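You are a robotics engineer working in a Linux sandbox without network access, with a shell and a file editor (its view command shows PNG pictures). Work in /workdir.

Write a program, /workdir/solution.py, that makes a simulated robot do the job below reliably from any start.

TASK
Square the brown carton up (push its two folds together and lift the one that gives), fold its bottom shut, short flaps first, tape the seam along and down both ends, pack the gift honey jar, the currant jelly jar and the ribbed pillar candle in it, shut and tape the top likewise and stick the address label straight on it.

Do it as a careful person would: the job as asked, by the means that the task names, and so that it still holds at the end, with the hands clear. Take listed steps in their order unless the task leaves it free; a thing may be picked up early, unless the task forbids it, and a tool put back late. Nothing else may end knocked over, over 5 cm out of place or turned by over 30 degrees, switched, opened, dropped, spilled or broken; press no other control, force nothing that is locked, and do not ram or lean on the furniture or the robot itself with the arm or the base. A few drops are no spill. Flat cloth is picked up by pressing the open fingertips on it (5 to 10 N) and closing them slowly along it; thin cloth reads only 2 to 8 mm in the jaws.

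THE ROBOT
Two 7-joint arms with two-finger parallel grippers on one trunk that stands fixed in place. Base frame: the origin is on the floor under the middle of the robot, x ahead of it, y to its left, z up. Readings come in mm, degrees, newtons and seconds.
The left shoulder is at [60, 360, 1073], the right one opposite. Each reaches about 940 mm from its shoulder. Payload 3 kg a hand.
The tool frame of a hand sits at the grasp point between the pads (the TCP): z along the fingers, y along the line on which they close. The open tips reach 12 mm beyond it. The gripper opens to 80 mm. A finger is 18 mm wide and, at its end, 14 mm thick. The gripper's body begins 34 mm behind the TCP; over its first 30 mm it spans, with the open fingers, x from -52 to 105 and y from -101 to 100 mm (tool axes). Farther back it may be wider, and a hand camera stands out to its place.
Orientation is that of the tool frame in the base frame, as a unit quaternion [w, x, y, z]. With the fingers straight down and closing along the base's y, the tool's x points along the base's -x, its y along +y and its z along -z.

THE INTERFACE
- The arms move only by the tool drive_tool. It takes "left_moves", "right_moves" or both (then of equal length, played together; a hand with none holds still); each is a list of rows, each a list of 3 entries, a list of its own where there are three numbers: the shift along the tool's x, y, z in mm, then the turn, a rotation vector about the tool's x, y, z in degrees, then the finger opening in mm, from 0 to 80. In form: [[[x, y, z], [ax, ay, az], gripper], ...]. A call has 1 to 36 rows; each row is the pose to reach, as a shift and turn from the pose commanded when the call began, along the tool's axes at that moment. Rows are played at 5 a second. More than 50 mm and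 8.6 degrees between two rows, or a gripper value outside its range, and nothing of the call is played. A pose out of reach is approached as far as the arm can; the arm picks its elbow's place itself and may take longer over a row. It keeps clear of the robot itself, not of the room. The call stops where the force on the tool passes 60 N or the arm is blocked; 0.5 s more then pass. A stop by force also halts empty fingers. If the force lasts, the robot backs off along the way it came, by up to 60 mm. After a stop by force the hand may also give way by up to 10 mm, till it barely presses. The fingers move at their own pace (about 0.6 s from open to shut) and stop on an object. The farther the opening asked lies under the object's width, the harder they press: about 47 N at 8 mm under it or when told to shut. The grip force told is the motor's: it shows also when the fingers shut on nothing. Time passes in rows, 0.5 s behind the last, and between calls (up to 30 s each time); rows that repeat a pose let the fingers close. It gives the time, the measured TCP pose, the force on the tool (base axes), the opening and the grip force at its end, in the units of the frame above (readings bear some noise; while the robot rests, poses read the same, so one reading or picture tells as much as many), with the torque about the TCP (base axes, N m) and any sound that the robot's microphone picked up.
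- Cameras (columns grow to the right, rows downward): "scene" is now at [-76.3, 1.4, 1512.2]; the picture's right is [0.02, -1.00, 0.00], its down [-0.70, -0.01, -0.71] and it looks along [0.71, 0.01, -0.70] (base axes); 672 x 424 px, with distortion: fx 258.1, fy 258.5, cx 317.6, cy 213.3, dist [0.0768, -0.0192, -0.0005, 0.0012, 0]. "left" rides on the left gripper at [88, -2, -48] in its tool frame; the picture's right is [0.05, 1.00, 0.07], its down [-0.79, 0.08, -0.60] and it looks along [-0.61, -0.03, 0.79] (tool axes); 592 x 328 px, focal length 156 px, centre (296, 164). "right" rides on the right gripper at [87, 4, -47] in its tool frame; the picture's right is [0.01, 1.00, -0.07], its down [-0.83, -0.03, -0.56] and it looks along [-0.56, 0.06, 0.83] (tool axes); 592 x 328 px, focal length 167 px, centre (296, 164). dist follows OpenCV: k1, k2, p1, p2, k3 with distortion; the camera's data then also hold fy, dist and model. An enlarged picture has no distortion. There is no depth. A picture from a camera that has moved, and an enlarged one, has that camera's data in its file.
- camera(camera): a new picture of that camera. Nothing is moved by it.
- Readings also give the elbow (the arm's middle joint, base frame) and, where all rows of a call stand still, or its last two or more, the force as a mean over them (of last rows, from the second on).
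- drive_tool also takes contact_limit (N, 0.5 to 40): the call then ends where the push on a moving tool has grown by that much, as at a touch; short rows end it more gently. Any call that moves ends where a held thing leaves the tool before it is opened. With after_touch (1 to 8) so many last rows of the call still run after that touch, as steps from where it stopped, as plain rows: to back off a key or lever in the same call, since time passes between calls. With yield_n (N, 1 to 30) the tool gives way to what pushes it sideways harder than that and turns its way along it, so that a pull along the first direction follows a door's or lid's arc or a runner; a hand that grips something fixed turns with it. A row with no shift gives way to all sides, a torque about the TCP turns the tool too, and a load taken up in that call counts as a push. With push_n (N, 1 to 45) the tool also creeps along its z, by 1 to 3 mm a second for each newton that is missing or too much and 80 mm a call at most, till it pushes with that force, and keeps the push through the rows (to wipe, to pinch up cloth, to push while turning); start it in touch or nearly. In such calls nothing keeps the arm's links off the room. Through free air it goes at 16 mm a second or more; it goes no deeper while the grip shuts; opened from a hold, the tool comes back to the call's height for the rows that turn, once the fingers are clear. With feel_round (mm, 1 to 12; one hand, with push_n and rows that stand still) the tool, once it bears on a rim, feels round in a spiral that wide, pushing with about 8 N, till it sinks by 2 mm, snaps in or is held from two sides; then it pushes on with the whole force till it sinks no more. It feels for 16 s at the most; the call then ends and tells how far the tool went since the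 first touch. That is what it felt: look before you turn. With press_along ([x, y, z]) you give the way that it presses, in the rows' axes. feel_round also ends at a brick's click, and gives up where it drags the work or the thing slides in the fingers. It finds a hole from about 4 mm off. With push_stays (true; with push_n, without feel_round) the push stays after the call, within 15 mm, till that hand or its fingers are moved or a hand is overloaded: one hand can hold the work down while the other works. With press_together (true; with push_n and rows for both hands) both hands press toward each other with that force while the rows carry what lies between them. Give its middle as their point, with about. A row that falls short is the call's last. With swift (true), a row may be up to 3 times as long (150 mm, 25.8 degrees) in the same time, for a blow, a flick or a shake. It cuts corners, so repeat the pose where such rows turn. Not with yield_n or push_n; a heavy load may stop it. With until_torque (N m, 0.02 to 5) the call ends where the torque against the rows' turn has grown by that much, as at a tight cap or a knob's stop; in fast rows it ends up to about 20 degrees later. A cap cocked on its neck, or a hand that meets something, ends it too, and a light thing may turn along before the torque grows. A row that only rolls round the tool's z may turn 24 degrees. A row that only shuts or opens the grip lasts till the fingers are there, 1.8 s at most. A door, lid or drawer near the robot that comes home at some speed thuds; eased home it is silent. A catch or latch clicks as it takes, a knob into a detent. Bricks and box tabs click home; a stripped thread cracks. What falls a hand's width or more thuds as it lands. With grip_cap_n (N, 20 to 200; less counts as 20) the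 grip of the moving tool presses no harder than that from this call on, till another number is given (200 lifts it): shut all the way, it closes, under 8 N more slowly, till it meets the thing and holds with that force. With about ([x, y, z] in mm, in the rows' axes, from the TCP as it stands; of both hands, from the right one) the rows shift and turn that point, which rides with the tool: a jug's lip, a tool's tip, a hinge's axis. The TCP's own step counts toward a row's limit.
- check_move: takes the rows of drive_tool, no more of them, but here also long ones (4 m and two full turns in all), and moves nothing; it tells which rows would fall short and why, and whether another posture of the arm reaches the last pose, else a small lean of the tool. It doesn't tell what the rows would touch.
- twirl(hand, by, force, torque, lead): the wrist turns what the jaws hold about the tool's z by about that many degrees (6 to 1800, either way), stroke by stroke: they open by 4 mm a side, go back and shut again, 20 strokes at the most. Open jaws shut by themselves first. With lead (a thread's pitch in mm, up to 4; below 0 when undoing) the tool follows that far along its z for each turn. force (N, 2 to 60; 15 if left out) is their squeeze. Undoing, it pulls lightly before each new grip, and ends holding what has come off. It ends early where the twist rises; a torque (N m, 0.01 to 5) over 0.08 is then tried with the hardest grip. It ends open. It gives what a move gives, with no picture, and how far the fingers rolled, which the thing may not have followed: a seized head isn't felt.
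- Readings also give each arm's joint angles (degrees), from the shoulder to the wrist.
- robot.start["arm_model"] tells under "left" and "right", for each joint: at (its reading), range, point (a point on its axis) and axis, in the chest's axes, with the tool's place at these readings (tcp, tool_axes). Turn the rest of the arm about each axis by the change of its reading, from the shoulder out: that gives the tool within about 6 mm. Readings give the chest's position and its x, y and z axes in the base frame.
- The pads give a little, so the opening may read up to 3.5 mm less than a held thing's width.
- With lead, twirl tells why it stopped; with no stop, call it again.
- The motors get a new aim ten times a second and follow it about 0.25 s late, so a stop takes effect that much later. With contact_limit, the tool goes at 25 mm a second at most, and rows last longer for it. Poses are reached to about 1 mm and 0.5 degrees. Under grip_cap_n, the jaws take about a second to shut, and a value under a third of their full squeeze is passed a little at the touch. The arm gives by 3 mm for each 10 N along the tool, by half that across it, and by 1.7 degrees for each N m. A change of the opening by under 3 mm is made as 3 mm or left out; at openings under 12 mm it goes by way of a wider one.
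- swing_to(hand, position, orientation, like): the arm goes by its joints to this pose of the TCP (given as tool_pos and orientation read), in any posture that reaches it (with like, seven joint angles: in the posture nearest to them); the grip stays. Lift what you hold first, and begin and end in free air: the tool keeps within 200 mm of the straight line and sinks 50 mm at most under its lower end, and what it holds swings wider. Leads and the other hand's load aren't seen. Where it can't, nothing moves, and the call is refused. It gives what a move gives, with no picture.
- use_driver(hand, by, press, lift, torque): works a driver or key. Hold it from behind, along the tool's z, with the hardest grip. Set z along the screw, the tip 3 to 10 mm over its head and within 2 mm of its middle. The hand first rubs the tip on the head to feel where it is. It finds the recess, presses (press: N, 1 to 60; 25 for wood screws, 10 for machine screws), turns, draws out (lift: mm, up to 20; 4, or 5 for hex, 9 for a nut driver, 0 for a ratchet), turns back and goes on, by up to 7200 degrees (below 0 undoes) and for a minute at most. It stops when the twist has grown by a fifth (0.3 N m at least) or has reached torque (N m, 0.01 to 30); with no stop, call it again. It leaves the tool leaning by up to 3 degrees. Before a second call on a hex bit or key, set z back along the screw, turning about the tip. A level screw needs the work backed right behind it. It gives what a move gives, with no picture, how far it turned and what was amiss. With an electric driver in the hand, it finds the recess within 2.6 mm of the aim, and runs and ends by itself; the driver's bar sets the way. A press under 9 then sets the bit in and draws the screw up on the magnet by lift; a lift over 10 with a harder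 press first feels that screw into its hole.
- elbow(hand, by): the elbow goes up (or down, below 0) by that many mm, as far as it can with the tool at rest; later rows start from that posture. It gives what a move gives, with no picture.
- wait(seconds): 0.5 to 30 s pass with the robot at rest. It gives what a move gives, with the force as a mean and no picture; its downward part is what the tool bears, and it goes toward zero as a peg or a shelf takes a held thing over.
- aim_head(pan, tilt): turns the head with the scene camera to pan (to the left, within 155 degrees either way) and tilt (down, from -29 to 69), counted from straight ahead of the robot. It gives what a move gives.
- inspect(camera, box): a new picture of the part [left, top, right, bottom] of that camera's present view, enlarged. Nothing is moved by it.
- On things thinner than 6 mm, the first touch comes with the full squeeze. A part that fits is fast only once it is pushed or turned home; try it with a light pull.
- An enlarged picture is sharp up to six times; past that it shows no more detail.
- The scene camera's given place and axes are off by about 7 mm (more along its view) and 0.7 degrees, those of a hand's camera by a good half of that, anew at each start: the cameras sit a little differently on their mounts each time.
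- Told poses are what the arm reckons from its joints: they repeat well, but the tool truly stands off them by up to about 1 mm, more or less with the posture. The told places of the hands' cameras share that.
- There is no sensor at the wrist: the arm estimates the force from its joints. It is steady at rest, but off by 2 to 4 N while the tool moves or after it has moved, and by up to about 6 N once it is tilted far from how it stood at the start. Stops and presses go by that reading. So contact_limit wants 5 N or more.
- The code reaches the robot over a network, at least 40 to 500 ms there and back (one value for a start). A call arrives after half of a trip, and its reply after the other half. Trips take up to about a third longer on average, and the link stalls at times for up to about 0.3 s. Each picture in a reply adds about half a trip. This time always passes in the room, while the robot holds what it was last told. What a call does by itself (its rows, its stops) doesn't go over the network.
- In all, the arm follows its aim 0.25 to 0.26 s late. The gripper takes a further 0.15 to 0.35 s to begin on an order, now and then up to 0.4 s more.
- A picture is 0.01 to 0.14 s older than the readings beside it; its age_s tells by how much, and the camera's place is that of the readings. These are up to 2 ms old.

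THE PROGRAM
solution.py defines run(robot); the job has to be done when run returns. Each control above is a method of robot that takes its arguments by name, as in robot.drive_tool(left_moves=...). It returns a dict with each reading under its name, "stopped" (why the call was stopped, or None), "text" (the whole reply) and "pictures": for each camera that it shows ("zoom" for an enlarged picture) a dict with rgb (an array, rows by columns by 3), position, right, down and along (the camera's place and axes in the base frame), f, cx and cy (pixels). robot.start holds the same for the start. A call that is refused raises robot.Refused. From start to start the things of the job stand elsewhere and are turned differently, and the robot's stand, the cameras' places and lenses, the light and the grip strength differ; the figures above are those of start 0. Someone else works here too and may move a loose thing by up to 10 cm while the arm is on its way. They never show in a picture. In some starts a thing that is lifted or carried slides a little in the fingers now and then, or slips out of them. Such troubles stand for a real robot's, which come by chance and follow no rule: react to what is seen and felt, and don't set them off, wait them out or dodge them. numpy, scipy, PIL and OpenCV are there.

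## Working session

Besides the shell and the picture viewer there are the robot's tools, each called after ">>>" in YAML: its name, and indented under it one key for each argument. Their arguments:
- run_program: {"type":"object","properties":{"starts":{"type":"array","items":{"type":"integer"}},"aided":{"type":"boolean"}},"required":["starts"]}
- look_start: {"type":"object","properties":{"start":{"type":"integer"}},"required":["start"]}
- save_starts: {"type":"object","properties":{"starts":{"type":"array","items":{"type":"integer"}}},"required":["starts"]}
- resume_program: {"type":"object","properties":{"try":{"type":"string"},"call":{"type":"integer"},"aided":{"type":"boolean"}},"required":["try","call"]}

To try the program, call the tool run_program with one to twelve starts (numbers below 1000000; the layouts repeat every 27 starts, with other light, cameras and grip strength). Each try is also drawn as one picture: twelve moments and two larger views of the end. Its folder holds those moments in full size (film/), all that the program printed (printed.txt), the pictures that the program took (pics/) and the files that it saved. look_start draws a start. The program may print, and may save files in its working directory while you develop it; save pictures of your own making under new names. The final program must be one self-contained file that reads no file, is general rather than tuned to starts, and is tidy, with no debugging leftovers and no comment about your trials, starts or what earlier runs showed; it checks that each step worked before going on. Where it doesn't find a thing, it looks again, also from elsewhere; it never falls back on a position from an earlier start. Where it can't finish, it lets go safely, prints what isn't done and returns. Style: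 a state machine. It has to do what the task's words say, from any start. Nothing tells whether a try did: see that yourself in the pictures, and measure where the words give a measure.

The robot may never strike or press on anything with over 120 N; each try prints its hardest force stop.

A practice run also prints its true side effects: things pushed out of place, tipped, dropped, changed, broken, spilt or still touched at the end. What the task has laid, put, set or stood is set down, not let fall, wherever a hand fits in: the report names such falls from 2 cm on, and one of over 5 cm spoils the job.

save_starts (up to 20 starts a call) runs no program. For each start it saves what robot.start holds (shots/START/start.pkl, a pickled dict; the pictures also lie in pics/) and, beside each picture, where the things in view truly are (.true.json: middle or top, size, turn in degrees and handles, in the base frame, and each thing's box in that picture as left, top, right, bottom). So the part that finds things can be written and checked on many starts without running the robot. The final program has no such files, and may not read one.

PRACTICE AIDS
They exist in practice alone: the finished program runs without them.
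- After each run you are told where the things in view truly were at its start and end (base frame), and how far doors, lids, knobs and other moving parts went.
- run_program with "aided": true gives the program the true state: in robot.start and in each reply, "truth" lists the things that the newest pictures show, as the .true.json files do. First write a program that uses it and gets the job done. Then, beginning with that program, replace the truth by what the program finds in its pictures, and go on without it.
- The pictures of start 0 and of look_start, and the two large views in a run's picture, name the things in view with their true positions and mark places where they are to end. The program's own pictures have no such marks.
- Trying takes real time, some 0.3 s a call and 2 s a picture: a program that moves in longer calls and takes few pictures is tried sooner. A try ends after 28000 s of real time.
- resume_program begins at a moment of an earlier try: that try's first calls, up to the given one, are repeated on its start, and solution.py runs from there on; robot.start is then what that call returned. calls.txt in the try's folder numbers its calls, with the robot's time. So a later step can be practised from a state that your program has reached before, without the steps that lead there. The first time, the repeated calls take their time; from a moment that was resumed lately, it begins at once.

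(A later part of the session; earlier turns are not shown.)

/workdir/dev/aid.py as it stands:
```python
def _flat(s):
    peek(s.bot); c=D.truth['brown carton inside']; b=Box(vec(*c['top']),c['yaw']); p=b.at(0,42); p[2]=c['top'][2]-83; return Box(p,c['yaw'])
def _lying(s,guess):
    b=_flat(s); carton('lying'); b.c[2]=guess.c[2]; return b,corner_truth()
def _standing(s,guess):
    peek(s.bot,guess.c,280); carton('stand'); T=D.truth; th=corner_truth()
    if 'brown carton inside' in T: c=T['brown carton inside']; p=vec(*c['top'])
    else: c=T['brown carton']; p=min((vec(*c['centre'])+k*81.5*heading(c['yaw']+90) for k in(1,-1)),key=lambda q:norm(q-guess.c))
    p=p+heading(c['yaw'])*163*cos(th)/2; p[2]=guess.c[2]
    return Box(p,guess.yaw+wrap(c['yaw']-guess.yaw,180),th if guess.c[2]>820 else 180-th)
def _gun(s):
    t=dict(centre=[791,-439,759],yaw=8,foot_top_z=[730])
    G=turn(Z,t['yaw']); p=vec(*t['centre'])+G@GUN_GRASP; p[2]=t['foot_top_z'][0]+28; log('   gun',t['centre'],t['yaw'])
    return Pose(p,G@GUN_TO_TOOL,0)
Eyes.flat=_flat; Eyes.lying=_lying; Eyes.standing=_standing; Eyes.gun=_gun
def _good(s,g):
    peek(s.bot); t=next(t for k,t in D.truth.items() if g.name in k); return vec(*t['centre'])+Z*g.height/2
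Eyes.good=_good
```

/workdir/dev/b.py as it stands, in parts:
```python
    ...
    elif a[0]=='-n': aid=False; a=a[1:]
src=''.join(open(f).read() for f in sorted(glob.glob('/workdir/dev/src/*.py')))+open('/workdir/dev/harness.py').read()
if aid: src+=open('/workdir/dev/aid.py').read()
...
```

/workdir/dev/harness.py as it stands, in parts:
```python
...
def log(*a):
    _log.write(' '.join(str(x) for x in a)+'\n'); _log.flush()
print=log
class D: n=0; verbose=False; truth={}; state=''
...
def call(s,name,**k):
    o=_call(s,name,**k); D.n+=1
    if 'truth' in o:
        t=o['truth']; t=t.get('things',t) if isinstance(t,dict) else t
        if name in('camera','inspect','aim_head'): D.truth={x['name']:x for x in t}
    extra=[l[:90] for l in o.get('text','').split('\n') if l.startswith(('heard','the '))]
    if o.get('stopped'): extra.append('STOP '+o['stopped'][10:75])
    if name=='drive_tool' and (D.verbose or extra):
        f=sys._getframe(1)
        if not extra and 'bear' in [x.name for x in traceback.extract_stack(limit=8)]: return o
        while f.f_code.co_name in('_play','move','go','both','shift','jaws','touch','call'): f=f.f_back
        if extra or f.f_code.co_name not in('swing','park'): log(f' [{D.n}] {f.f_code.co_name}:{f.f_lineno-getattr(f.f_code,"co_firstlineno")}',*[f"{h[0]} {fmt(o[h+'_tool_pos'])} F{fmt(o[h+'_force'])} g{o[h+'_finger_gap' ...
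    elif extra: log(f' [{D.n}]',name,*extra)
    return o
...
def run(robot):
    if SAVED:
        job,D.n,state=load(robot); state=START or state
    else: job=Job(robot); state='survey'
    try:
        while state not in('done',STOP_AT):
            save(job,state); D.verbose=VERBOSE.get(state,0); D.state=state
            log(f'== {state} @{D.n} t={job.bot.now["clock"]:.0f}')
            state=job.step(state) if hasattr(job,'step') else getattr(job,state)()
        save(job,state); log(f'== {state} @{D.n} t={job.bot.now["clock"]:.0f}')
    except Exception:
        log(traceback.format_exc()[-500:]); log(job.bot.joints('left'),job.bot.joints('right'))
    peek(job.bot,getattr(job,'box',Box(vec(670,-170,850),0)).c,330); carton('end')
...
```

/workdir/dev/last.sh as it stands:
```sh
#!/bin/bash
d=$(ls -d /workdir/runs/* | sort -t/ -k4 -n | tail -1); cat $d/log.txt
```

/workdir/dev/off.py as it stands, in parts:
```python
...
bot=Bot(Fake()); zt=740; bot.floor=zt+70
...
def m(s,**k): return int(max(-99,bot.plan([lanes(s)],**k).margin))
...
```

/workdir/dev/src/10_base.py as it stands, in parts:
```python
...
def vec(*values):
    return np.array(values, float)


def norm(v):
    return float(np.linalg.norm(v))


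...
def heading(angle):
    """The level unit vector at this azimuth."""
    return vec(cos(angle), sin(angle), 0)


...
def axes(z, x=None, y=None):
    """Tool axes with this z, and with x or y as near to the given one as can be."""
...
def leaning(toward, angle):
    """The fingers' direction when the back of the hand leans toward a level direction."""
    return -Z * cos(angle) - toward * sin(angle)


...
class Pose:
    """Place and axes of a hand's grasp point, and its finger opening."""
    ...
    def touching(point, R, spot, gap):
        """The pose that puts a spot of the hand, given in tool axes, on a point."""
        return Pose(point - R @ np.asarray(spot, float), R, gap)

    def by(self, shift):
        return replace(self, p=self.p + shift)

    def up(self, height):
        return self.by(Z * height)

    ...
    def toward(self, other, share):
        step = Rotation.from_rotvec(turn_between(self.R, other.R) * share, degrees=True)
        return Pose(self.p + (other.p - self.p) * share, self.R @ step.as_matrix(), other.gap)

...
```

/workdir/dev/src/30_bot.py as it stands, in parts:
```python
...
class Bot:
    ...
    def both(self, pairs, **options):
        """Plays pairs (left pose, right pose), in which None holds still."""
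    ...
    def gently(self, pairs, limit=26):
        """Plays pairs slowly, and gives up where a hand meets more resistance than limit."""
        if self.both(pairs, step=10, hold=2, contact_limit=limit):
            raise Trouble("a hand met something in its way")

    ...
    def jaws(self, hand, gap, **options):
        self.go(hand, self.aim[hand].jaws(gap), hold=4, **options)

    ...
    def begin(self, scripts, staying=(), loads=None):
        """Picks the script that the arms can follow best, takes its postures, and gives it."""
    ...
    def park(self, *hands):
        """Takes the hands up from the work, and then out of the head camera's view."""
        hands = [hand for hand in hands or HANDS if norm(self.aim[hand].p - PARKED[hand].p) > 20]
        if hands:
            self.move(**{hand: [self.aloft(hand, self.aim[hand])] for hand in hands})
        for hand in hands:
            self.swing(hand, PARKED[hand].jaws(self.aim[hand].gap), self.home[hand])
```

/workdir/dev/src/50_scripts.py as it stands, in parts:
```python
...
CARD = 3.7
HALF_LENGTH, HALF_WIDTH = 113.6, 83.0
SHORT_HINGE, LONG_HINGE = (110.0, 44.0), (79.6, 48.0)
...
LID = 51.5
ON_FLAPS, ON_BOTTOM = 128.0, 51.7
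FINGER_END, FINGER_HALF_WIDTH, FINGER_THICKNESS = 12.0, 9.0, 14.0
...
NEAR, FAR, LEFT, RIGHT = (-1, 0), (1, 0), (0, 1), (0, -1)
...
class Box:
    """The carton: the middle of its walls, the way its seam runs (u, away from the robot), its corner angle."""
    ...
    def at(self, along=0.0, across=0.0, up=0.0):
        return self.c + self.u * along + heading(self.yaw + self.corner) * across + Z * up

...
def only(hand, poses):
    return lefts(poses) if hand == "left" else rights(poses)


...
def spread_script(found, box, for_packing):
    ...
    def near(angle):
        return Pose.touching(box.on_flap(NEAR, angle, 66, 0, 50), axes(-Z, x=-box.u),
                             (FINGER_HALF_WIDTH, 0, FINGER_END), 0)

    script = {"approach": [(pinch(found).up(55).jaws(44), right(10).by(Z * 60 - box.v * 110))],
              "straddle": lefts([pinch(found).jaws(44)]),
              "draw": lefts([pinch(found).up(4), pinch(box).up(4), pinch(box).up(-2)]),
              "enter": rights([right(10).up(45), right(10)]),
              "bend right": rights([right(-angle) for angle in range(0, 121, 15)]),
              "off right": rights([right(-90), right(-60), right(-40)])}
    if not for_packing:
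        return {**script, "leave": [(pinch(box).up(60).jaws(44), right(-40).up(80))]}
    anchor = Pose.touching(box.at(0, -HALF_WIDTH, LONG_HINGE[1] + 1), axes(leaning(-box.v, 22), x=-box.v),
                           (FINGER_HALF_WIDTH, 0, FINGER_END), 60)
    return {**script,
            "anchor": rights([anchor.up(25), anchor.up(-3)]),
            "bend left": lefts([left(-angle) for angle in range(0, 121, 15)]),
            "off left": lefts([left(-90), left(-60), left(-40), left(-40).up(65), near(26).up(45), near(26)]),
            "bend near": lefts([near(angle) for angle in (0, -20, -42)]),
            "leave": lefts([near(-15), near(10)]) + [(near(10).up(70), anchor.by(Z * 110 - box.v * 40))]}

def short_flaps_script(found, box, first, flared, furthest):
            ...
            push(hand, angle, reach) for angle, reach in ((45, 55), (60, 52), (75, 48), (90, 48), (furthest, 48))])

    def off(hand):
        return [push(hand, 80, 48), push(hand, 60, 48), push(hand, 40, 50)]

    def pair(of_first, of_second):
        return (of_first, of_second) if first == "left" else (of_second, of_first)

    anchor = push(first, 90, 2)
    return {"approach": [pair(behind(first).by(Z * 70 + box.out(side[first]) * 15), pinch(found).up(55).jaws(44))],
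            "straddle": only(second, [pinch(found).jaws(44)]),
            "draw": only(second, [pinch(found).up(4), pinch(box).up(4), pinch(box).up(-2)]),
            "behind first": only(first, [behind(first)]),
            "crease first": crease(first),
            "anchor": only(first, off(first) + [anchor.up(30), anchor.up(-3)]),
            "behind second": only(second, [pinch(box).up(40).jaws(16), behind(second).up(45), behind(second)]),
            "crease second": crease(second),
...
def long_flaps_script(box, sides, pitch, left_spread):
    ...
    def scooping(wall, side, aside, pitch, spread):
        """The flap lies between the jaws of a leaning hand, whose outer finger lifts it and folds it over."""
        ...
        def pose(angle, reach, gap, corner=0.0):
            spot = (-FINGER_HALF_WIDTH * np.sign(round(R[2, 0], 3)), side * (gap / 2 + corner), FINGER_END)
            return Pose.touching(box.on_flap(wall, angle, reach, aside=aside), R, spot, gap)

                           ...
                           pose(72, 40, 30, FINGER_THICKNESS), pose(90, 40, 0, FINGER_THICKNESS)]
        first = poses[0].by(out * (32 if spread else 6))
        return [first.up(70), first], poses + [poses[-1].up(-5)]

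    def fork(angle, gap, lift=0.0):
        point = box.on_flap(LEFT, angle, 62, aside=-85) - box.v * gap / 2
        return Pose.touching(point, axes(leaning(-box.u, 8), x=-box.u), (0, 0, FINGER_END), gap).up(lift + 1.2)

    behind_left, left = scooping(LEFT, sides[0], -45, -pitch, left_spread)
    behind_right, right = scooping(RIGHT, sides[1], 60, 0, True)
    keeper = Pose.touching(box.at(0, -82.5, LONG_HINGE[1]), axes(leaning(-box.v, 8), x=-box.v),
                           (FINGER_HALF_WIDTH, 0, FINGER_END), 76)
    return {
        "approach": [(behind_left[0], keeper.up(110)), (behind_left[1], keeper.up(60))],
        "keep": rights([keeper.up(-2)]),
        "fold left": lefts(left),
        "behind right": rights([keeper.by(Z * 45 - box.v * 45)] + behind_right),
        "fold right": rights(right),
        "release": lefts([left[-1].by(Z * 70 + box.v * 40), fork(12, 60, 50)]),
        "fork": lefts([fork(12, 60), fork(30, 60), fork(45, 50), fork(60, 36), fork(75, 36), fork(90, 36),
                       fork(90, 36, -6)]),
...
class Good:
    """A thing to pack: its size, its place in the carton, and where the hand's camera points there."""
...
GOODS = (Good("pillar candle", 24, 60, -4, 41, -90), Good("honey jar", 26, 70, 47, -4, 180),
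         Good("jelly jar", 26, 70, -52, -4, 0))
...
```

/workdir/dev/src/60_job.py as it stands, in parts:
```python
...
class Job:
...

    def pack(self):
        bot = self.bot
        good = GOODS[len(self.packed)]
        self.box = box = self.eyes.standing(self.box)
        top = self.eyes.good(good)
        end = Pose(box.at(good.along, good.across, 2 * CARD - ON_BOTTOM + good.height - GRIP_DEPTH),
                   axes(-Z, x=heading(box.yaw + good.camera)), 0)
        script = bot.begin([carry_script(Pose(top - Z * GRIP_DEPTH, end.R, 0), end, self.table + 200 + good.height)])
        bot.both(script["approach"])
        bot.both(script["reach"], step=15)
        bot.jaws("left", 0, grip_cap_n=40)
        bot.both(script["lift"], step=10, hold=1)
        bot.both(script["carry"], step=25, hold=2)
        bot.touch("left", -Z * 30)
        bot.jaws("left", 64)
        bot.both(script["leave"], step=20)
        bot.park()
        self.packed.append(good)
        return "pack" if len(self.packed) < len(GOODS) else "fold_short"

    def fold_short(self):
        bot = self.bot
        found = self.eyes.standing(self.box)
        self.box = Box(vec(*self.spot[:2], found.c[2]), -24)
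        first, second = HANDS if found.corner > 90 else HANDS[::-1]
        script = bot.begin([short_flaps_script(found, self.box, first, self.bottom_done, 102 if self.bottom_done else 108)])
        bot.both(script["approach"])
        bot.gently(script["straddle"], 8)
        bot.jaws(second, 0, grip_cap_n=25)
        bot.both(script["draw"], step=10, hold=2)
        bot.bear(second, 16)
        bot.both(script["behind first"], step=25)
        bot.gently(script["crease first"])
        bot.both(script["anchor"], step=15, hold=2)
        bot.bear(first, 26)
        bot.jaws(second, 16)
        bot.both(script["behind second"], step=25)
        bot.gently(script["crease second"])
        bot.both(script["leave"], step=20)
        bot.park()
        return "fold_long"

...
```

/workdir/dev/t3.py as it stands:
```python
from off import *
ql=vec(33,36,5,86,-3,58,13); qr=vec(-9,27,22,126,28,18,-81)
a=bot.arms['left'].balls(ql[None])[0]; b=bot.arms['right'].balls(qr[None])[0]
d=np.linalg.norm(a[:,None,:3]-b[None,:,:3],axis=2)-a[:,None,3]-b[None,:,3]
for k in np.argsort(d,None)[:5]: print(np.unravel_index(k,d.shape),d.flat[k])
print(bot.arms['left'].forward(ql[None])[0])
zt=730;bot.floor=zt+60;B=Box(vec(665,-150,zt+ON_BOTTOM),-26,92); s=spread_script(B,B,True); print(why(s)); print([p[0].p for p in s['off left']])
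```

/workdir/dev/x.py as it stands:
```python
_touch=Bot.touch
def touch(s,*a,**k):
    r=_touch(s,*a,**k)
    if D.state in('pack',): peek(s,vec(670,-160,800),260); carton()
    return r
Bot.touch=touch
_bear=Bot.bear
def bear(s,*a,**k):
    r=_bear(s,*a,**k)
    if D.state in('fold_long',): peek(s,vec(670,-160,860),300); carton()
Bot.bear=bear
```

```bash
cd /workdir/dev; python - <<'E'
p='src/50_scripts.py'; s=open(p).read()
s=s.replace("box.at(0, -HALF_WIDTH, LONG_HINGE[1] + 1), axes(leaning(-box.v, 22)","box.at(30, -HALF_WIDTH, LONG_HINGE[1] + 1), axes(leaning(-box.v, 28)").replace("NEAR, angle, 66, 0, 50)","NEAR, angle, 66, 0, 62)")
s=s.replace('''    keeper = Pose.touching(box.at(0, -82.5, LONG_HINGE[1]), axes(leaning(-box.v, 8), x=-box.v),
                           (FINGER_HALF_WIDTH, 0, FINGER_END), 76)
''','''    keeper = Pose(box.at(0, -73.5, LONG_HINGE[1] + FINGER_END), axes(-Z, x=-box.v), 76)
''').replace("scooping(LEFT, sides[0], -45","scooping(LEFT, sides[0], -55")
open(p,'w').write(s)
p='harness.py'; s=open(p).read()
s=s.replace("log(traceback.format_exc()[-500:]); log(","e=sys.exc_info(); log('EXC',repr(e[1]),[f'{x.name}:{x.lineno}' for x in traceback.extract_tb(e[2])][1:],[l for l in job.bot.now.get('text','').split('\\n') if not l.startswith(('left_','right_','clock','chest','head'))]); log(")
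s=s.replace("""if l.startswith(('heard','the '))]""","""if l.startswith(('heard','the ')) and (D.verbose or l!='heard: rip')]""").replace("""if o.get('stopped'): extra.append('STOP '+o['stopped'][10:75])""","""if o.get('stopped') and (D.verbose or 'as much as' not in o['stopped']): extra.append('TOUCH' if 'as much as' in o['stopped'] else 'STOP '+o['stopped'][10:85])""")
open(p,'w').write(s)
E
python t3.py | tail -2 | head -1;  python b.py -r 59 spread -s take_label -v pack,fold_long,spread
```

```text
22 | left 50 (j2 50 @bend left8; trunk 79 @off left5) | right 47 (j4 47 @leave2; trunk 118 @enter0) | apart 71 @enter0
resume 059_start9 call 184
```

>>> resume_program:
  try: "059_start9"
  call: 184
  aided: true

```text
start 9: the program ran to its end; ended at 524 s after 49 calls; force stops 0; side effects: none; picture: runs/060_start9/film.png
truly, at the start (base frame, mm): gift honey jar middle [807.0, 313.0, 765.0], turned -30.0 degrees; brown carton inside top [646.0, -42.0, 814.0], turned -86.0 degrees; currant jelly jar middle [709.0, 159.0, 765.0], turned -72.0 degrees; ribbed pillar candle middle [638.0, 315.0, 760.0], turned -141.0 degrees; address label middle [903.0, 125.0, 805.0], turned -94.0 degrees; brown carton front bottom flap middle [599.0, -45.0, 732.0], turned to 0.0 degrees (shut 90.0, open 0.0); brown carton left bottom flap middle [601.0, -15.0, 739.0], turned to 0.0 degrees (shut 90.0, open 0.0); brown carton back bottom flap middle [611.0, -205.0, 741.0], turned to 0.0 degrees (shut 90.0, open 0.0); brown carton left wall middle [686.0, -9.0, 739.0], turned to 2.0 degrees (shut 90.0, open 0.0); brown carton back wall middle [699.0, -198.0, 741.0], turned to 178.0 degrees (shut 90.0, open 0.0); brown carton left top flap middle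 [770.0, -3.0, 739.0], turned to 0.0 degrees (shut 90.0, open 0.0); brown carton front top flap middle [776.0, -32.0, 732.0], turned to 0.0 degrees (shut 90.0, open 0.0); brown carton back top flap middle [788.0, -192.0, 741.0], turned to 0.0 degrees (shut 90.0, open 0.0); parcel string ball middle [789.0, 449.0, 760.0], turned -117.0 degrees
truly, at the end (base frame, mm): brown carton middle [694.0, -85.0, 780.0], turned -26.0 degrees; gift honey jar middle [807.0, 313.0, 765.0], turned -30.0 degrees; currant jelly jar middle [709.0, 159.0, 765.0], turned -72.0 degrees; ribbed pillar candle middle [672.0, -120.0, 765.0], turned -142.0 degrees; address label middle [903.0, 125.0, 805.0], turned -94.0 degrees; brown carton back top flap middle [611.0, -269.0, 843.0], turned to -68.4 degrees (shut 90.0, open 0.0)
truly, parts that move: brown carton front bottom flap turns from 90 (shut) to 0 (open) degrees: 0 at the start, -98 to 90.3 on the way, 90.1 at the end; brown carton left bottom flap turns from 90 (shut) to 0 (open) degrees: 0 at the start, 0 to 90 on the way, 89.8 at the end; brown carton back bottom flap turns from 90 (shut) to 0 (open) degrees: 0 at the start, -1.3 to 90.3 on the way, 90.1 at the end; brown carton left wall turns from 90 (shut) to 0 (open) degrees: 2 at the start, 2 to 88.1 on the way, 87.6 at the end; brown carton back wall turns from 90 (shut) to 0 (open) degrees: 178 at the start, 91.9 to 178 on the way, 92.4 at the end; brown carton left top flap turns from 90 (shut) to 0 (open) degrees: 0 at the start, -40.9 to 21.7 on the way, -18 at the end; brown carton front top flap turns from 90 (shut) to 0 (open) degrees: 0 at the start, -123.8 to 3.9 on the way, -64 at the end; brown carton back top flap turns from 90 (shut) to 0 (open) degrees: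 0 at the start, -131.1 to 1.3 on the way, -68.4 at the end
```

```bash
cd /workdir/dev; ./last.sh | cut -c1-330; python mont.py -c 5 -w 330 'pics/*zoom.png'
```

```text
== spread @184 t=416
    stand  ('716,-110,780', -20.0, 90) 
   plan 0/1 margin 22
 [191] spread:5 l 675,-93,956 F1,0,-0 g43 r 633,-324,964 F0,-0,-0 g0
 [192] gently:2 l 675,-94,900 F1,0,-1 g43
 [193] spread:7 l 675,-94,900 F1,0,-1 g3
 [194] spread:8 l 658,-55,900 F2,1,1 g3
 [197] spread:10 r 681,-226,904 F-0,0,0 g0
 [198] gently:2 r 655,-285,816 F2,-1,9 g0
 [199] spread:12 r 659,-271,890 F1,0,-1 g0
 [200] spread:14 r 659,-236,844 F1,1,3 g60
 [204] spread:16 l 660,-57,899 F1,1,0 g43
 [205] gently:2 l 692,11,816 F2,3,4 g43
 [206] spread:19 l 627,-60,897 F0,1,-1 g3
 [207] gently:2 l 560,-30,889 F3,-1,2 g0
 [208] spread:21 l 611,-54,974 F0,1,-2 g0 r 641,-274,956 F0,-0,0 g60
== pack @211 t=487
    stand backT=-68 ('694,-85,780', -26.0, 90) 
   plan 0/1 margin 22
 [217] pack:8 l 636,315,830 F0,0,-0 g80
 [218] pack:9 l 636,315,786 F1,0,-1 g80
 [219] pack:10 l 636,315,786 F0,1,-2 g47
 [220] pack:11 l 636,315,805 F1,-0,-2 g47
 [221] pack:12 l 670,-120,812 F1,0,-2 g47
 [222] pack:13 l 670,-120,793 F2,1,-1 g47 TOUCH
     backB=90 backT=-68 frontB=90 frontT=-64 leftB=90 leftT=-18 leftW=88 rightB=90 ('694,-85,780', -26.0, 90) 
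 [225] pack:14 l 670,-121,793 F2,1,-1 g64
 [226] pack:15 l 674,-121,944 F0,-1,-1 g64
== pack @228 t=522
    stand backT=-68 ('694,-85,780', -26.0, 90) 
   plan 0/1 margin -45
EXC Trouble('the arms cannot reach the work') ['pack:976', 'begin:405'] ['taken']
[-20. -38.  -3. 143.  -2.  76. -22.] [  5. -42. -22. 142. -15.  78.  -9.]
    end backT=-68 ('694,-85,780', -26.0, 90) 
/workdir/runs/060_start9 (1650, 207) ['230_zoom.png', '260_zoom.png', '271_zoom.png', '277_zoom.png', '280_zoom.png']
```

View /tmp/m.png

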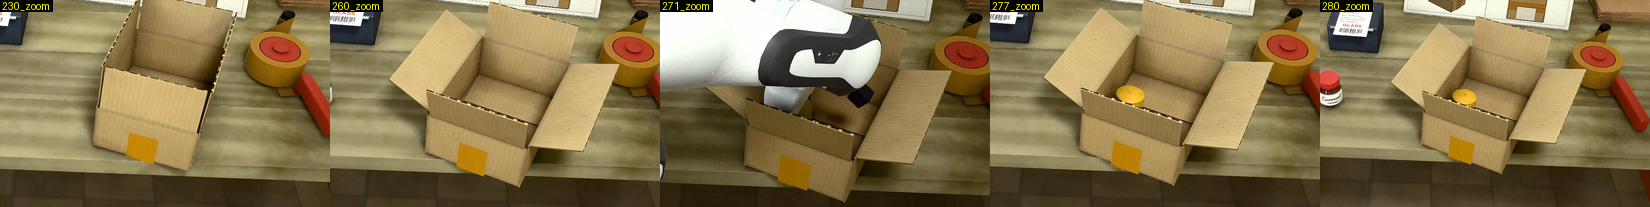

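```bash
cd /workdir/dev
python - <<'E'
p='src/50_scripts.py'; s=open(p).read()
i=s.index('GOODS = ')
s=s[:i]+'''GOODS = (Good("pillar candle", 24, 60, -3, 41, -90), Good("honey jar", 26, 70, 47, -2, 180),
         Good("jelly jar", 26, 70, -52, -2, 0))
GRIP_DEPTH = 4.0


def carry_script(hand, start, end, lift):
    """A hand takes a thing from above at start, and carries it to end, lift over the table."""
    def over(pose, other, height):
        return replace(pose.toward(other, 0), p=vec(*pose.p[:2], start.p[2] + height))
    return {"approach": only(hand, [start.by(-start.R[:, 2] * 30 + Z * 60).jaws(80), start.up(45).jaws(80)]),
            "reach": only(hand, [start.jaws(80)]),
            "lift": only(hand, [start.up(20)]),
            "carry": only(hand, [start.up(lift), over(end, start, lift), end.up(18)]),
            "leave": only(hand, [end.up(lift - 30).jaws(64)])}
'''
open(p,'w').write(s)
p='src/60_job.py'; s=open(p).read()
j=s.index('    def pack('); k=s.index('    def fold_short(')
s=s[:j]+'''    def carry(self, hand, scripts):
        bot = self.bot
        script = bot.begin(scripts)
        bot.both(script["approach"])
        bot.gently(script["reach"], 8)
        bot.jaws(hand, 0, grip_cap_n=40)
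        bot.both(script["lift"], step=10, hold=1)
        bot.both(script["carry"], step=25, hold=2)
        bot.touch(hand, -Z * 30)
        bot.jaws(hand, 64)
        bot.both(script["leave"], step=20)
        bot.park()

    def pack(self):
        good = GOODS[len(self.packed)]
        self.box = box = self.eyes.standing(self.box)
        grip = self.eyes.good(good) - Z * GRIP_DEPTH
        if norm(grip - self.bot.arms["right"].points[1]) > 800:
            R = axes(leaning(-X, 10), x=X)
            self.carry("left", [carry_script("left", Pose(grip, R, 0), Pose(vec(600, 90, grip[2]), R, 0), 95)])
            return "pack"
        end = Pose(box.at(good.along, good.across, 2 * CARD - ON_BOTTOM + good.height - GRIP_DEPTH),
                   axes(-Z, x=heading(box.yaw + good.camera)), 0)
        self.carry("right", [carry_script("right", Pose(grip, axes(-Z, x=heading(box.yaw + yaw)), 0), end, 190)
                             for yaw in (90,)])
        self.packed.append(good)
        return "pack" if len(self.packed) < len(GOODS) else "fold_short"

'''+s[k:]
open(p,'w').write(s)
E
cat > t3.py <<'E'
from off import *
zt=730;bot.floor=zt+60;box=Box(vec(660,-157,zt+ON_BOTTOM),-26,92)
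for good in GOODS:
    end = Pose(box.at(good.along, good.across, 20), axes(-Z, x=heading(box.yaw + good.camera)), 0)
    print([m(carry_script("right", Pose(vec(600,90,796), axes(-Z, x=heading(box.yaw + yaw)), 0), end, 190)) for yaw in (0,45,90,135,180,225,270,315)])
for g in ((807,313),(709,159),(886,61)):
  print([[m(carry_script("left", Pose(vec(*g,796), axes(leaning(-X, t), x=x), 0), Pose(vec(600, 90, 796), axes(leaning(-X, t), x=x), 0), 95)) for x in (X,-X)] for t in (0,10,20,30)])
E
python t3.py
```

```text
[22, 22, -31, 19, 22, 22, 22, 22]
[22, -99, -31, 19, 22, 22, 22, 22]
[22, 22, 22, -99, 22, 22, 22, 22]
[[22, 22], [22, 22], [22, 22], [22, 22]]
[[22, 22], [22, 22], [22, 22], [22, 22]]
[[-79, -79], [-47, -45], [-19, -19], [7, 7]]
```

```bash
cd /workdir/dev; sed -i 's/for yaw in (90,)\]/for yaw in (180, 0, 225)]/' src/60_job.py; sed -i 's/> 800:/> 790:/' src/60_job.py; python b.py -r 60 228 -s take_label -v fold_long
```

```text
resume 060_start9 call 228
```

>>> resume_program:
  try: "060_start9"
  call: 228
  aided: true

```text
start 9: the program ran to its end; ended at 705 s after 91 calls; force stops 0; side effects: parcel left is still touched; parcel left top is still touched; parcel right top is still touched; picture: runs/061_start9/film.png
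truly, at the start (base frame, mm): gift honey jar middle [807.0, 313.0, 765.0], turned -30.0 degrees; brown carton inside top [646.0, -42.0, 814.0], turned -86.0 degrees; currant jelly jar middle [709.0, 159.0, 765.0], turned -72.0 degrees; ribbed pillar candle middle [638.0, 315.0, 760.0], turned -141.0 degrees; address label middle [903.0, 125.0, 805.0], turned -94.0 degrees; brown carton front bottom flap middle [599.0, -45.0, 732.0], turned to 0.0 degrees (shut 90.0, open 0.0); brown carton left bottom flap middle [601.0, -15.0, 739.0], turned to 0.0 degrees (shut 90.0, open 0.0); brown carton back bottom flap middle [611.0, -205.0, 741.0], turned to 0.0 degrees (shut 90.0, open 0.0); brown carton left wall middle [686.0, -9.0, 739.0], turned to 2.0 degrees (shut 90.0, open 0.0); brown carton back wall middle [699.0, -198.0, 741.0], turned to 178.0 degrees (shut 90.0, open 0.0); brown carton left top flap middle [770.0, -3.0, 739.0], turned to 0.0 degrees (shut 90.0, open 0.0); brown carton front top flap middle [776.0, -32.0, 732.0], turned to 0.0 degrees (shut 90.0, open 0.0); brown carton back top flap middle [788.0, -192.0, 741.0], turned to 0.0 degrees (shut 90.0, open 0.0); parcel string ball middle [789.0, 449.0, 760.0], turned -117.0 degrees
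truly, at the end (base frame, mm): brown carton middle [701.0, -75.0, 780.0], turned -26.0 degrees; gift honey jar middle [710.0, -171.0, 772.0], turned -30.0 degrees; brown carton inside top [666.0, -148.0, 738.0], turned -26.0 degrees; currant jelly jar middle [623.0, -129.0, 772.0], turned 109.0 degrees; ribbed pillar candle middle [680.0, -109.0, 765.0], turned -141.0 degrees; address label middle [903.0, 125.0, 805.0], turned -94.0 degrees; brown carton right top flap middle [769.0, -198.0, 865.0], turned to 0.7 degrees (shut 90.0, open 0.0); brown carton left wall middle [568.0, -101.0, 780.0], turned to 87.6 degrees (shut 90.0, open 0.0); brown carton left top flap middle [603.0, -116.0, 839.0], turned to 69.3 degrees (shut 90.0, open 0.0); brown carton right wall middle [769.0, -198.0, 780.0], turned to 87.6 degrees (shut 90.0, open 0.0); brown carton left bottom flap middle [605.0, -117.0, 736.0], turned to 89.7 degrees (shut 90.0, open 0.0); brown carton back top flap middle [619.0, -259.0, 843.0], turned to -68.4 degrees (shut 90.0, open 0.0); brown carton right bottom flap middle [732.0, -182.0, 736.0], turned to 89.7 degrees (shut 90.0, open 0.0); brown carton back wall middle [636.0, -225.0, 780.0], turned to 92.4 degrees (shut 90.0, open 0.0); brown carton front top flap middle [717.0, -42.0, 846.0], turned to -64.0 degrees (shut 90.0, open 0.0); brown carton back bottom flap middle [654.0, -188.0, 732.0], turned to 90.0 degrees (shut 90.0, open 0.0)
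truly, parts that move: brown carton front bottom flap turns from 90 (shut) to 0 (open) degrees: 0 at the start, 0 to 90.1 on the way, 90 at the end; brown carton left bottom flap turns from 90 (shut) to 0 (open) degrees: 0 at the start, 0 to 89.7 on the way, 89.7 at the end; brown carton back bottom flap turns from 90 (shut) to 0 (open) degrees: 0 at the start, 0 to 90.1 on the way, 90 at the end; brown carton left wall turns from 90 (shut) to 0 (open) degrees: 2 at the start, 2 to 87.6 on the way, 87.6 at the end; brown carton back wall turns from 90 (shut) to 0 (open) degrees: 178 at the start, 92.4 to 178 on the way, 92.4 at the end; brown carton left top flap turns from 90 (shut) to 0 (open) degrees: 0 at the start, -40.9 to 94.6 on the way, 69.3 at the end; brown carton front top flap turns from 90 (shut) to 0 (open) degrees: 0 at the start, -123.8 to 0.4 on the way, -64 at the end; brown carton back top flap turns from 90 (shut) to 0 (open) degrees: 0 at the start, -131.1 to 0 on the way, -68.4 at the end
```

```bash
cd /workdir/dev; ./last.sh | cut -c1-230 | sed 's/[a-z]*B=90 //g'; python mont.py -c 5 -w 330 'pics/*zoom.png'
```

```text
== pack @228 t=522
    stand backT=-68 ('694,-85,780', -26.0, 90) 
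     backT=-68 frontT=-64 leftT=-18 leftW=88 ('694,-85,780', -26.0, 90) 
== pack @245 t=556
    stand backT=-68 ('694,-85,780', -26.0, 90) 
     backT=-68 frontT=-64 leftT=-18 leftW=88 ('694,-85,780', -26.0, 90) 
== pack @262 t=590
    stand backT=-68 ('694,-85,780', -26.0, 90) 
     backT=-68 frontT=-64 leftT=-18 leftW=88 ('694,-85,780', -26.0, 90) 
== pack @279 t=621
    stand backT=-68 ('694,-85,780', -26.0, 90) 
     backT=-68 frontT=-64 leftT=-18 leftW=88 ('694,-85,780', -26.0, 90) 
== fold_short @297 t=659
    stand backT=-68 ('694,-85,780', -26.0, 90) 
   plan 0/1 margin 11
EXC Trouble('the left hand finds nothing firm to press on') ['fold_short:1011', 'bear:1211', 'bear:334'] ["left joints allow a turn about the tool's z of: [360.0, -40.0]"]
[ 64.  35. -18. 116.  13.  17. 105.] [  5.  38.   6.  93.  13.  41. -66.]
    end backT=-68 frontT=-64 leftT=69 leftW=88 ('701,-75,780', -26.0, 90) 
/workdir/runs/061_start9 (1650, 414) ['280_zoom.png', '291_zoom.png', '297_zoom.png', '308_zoom.png', '314_zoom.png', '325_zoom.png', '331_zoom.png', '343_zoom.png', '349_zoom.png', '370_zoom.png']
```

View /tmp/m.png

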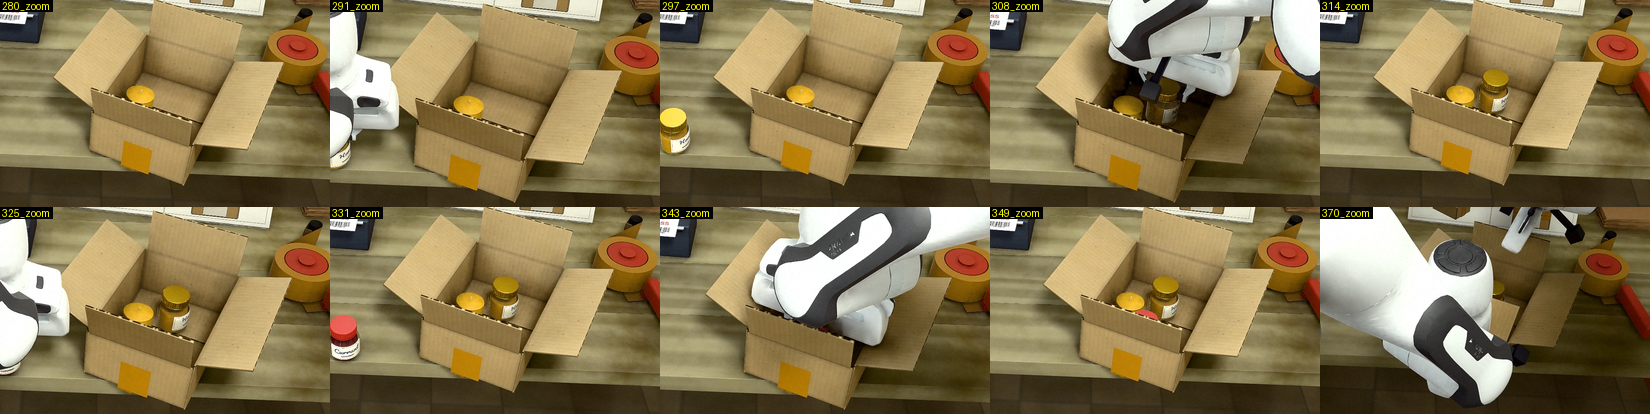

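```bash
cd /workdir/dev; sed -i 's/anchor = push(first, 90, 2)/anchor = push(first, 90, 10, lean=4)/; s/ON_FLAPS, ON_BOTTOM = 128.0, 51.7/ON_FLAPS, ON_BOTTOM = 128.5, 50.5/; s/x=-box.v), 76)/x=-box.v), 80)/' src/50_scripts.py; sed -i 's/102 if self.bottom_done else 108/106 if self.bottom_done else 112/' src/60_job.py; sed -i 's/p\[2\]=guess.c\[2\]$/p[2]=T["brown carton"]["centre"][2] if "brown carton" in T else guess.c[2]/' aid.py; python b.py -r 61 fold_short -s take_label -v fold_long
```

```text
resume 061_start9 call 297
```

>>> resume_program:
  try: "061_start9"
  call: 297
  aided: true

```text
start 9: the program ran to its end; ended at 911 s after 112 calls; force stops 0; side effects: none; picture: runs/062_start9/film.png
truly, at the start (base frame, mm): gift honey jar middle [807.0, 313.0, 765.0], turned -30.0 degrees; brown carton inside top [646.0, -42.0, 814.0], turned -86.0 degrees; currant jelly jar middle [709.0, 159.0, 765.0], turned -72.0 degrees; ribbed pillar candle middle [638.0, 315.0, 760.0], turned -141.0 degrees; address label middle [903.0, 125.0, 805.0], turned -94.0 degrees; brown carton front bottom flap middle [599.0, -45.0, 732.0], turned to 0.0 degrees (shut 90.0, open 0.0); brown carton left bottom flap middle [601.0, -15.0, 739.0], turned to 0.0 degrees (shut 90.0, open 0.0); brown carton back bottom flap middle [611.0, -205.0, 741.0], turned to 0.0 degrees (shut 90.0, open 0.0); brown carton left wall middle [686.0, -9.0, 739.0], turned to 2.0 degrees (shut 90.0, open 0.0); brown carton back wall middle [699.0, -198.0, 741.0], turned to 178.0 degrees (shut 90.0, open 0.0); brown carton left top flap middle [770.0, -3.0, 739.0], turned to 0.0 degrees (shut 90.0, open 0.0); brown carton front top flap middle [776.0, -32.0, 732.0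], turned to 0.0 degrees (shut 90.0, open 0.0); brown carton back top flap middle [788.0, -192.0, 741.0], turned to 0.0 degrees (shut 90.0, open 0.0); parcel string ball middle [789.0, 449.0, 760.0], turned -117.0 degrees
truly, at the end (base frame, mm): brown carton middle [710.0, -80.0, 780.0], turned -28.0 degrees; gift honey jar middle [704.0, -199.0, 772.0], turned -30.0 degrees; brown carton inside top [672.0, -153.0, 738.0], turned -28.0 degrees; currant jelly jar middle [620.0, -152.0, 772.0], turned 108.0 degrees; ribbed pillar candle middle [683.0, -122.0, 764.0], turned -149.0 degrees; address label middle [903.0, 125.0, 805.0], turned -94.0 degrees
truly, parts that move: brown carton front bottom flap turns from 90 (shut) to 0 (open) degrees: 0 at the start, 0 to 90.1 on the way, 90 at the end; brown carton left bottom flap turns from 90 (shut) to 0 (open) degrees: 0 at the start, 0 to 89.8 on the way, 89.7 at the end; brown carton back bottom flap turns from 90 (shut) to 0 (open) degrees: 0 at the start, 0 to 90.1 on the way, 90 at the end; brown carton left wall turns from 90 (shut) to 0 (open) degrees: 2 at the start, 2 to 87.7 on the way, 87.6 at the end; brown carton back wall turns from 90 (shut) to 0 (open) degrees: 178 at the start, 92.3 to 178 on the way, 92.4 at the end; brown carton left top flap turns from 90 (shut) to 0 (open) degrees: 0 at the start, -18 to 101 on the way, 90 at the end; brown carton front top flap turns from 90 (shut) to 0 (open) degrees: 0 at the start, -64 to 90.3 on the way, 90.3 at the end; brown carton back top flap turns from 90 (shut) to 0 (open) degrees: 0 at the start, -68.4 to 90.3 on the way, 90.2 at the end
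```

```bash
cd /workdir/dev; ./last.sh | cut -c1-230 | sed 's/[a-z]*B=90 //g'; python mont.py -c 5 -w 330 'pics/*zoom.png'
```

```text
== fold_short @297 t=659
    stand backT=-68 ('694,-85,780', -26.0, 90) 
== fold_long @322 t=726
    stand  ('698,-74,780', -26.0, 90) ('663,-148,738', -26.0)
   plan 0/8 margin 22
 [327] fold_long:5 l 678,10,858 F0,-0,-1 g80 r 636,-217,901 F1,0,-1 g79
 [328] gently:2 r 636,-216,841 F1,1,4 g79
     backT=-68 frontT=-64 leftT=88 leftW=88 rightT=88 ('699,-74,780', -26.0, 90) ('663,-148,738', -26.0)
 [333] gently:2 l 626,-96,848 F-0,-4,4 g0
     backT=-68 frontT=90 leftT=90 leftW=88 rightT=90 ('699,-74,780', -26.0, 90) ('664,-148,738', -26.0)
 [339] fold_long:10 r 656,-311,858 F0,-0,1 g79
 [340] gently:2 r 707,-208,848 F-0,-2,6 g0
     backT=90 frontT=90 leftT=90 leftW=88 rightT=90 ('703,-76,780', -28.0, 90) ('665,-149,738', -28.0)
 [345] fold_long:13 l 601,-73,954 F2,1,-1 g60
 [346] gently:2 l 584,-110,843 F0,4,5 g36
     backT=90 frontT=90 leftT=90 leftW=88 rightT=90 ('703,-75,780', -28.0, 90) ('665,-148,738', -28.0)
 [351] fold_long:16 r 649,-326,994 F2,-1,-1 g0
== fetch_gun @353 t=792
    stand backT=90 frontT=90 leftT=90 leftW=88 rightT=90 ('704,-77,780', -28.0, 90) ('666,-150,738', -28.0)
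   gun [791, -439, 759] 8
== tape_start @363 t=815
 [368] press:2 r 797,-221,976 F10,-5,-3 g22 heard: snap, rip, snap, rip, snap, rip
== tape_finish @381 t=849
 [396] press:2 r 442,-32,921 F-6,2,-2 g22 heard: rip, snap, rip
== tape_cut @396 t=879
 [398] cut:4 r 472,-47,946 F-8,3,-3 g22 heard: snap
== return_gun @399 t=883
== take_label @407 t=911
    end  ('710,-80,780', -28.0, 90) ('672,-153,738', -28.0)
/workdir/runs/062_start9 (1650, 414) ['355_zoom.png', '381_zoom.png', '389_zoom.png', '395_zoom.png', '401_zoom.png', '407_zoom.png', '412_zoom.png', '468_zoom.png']
```

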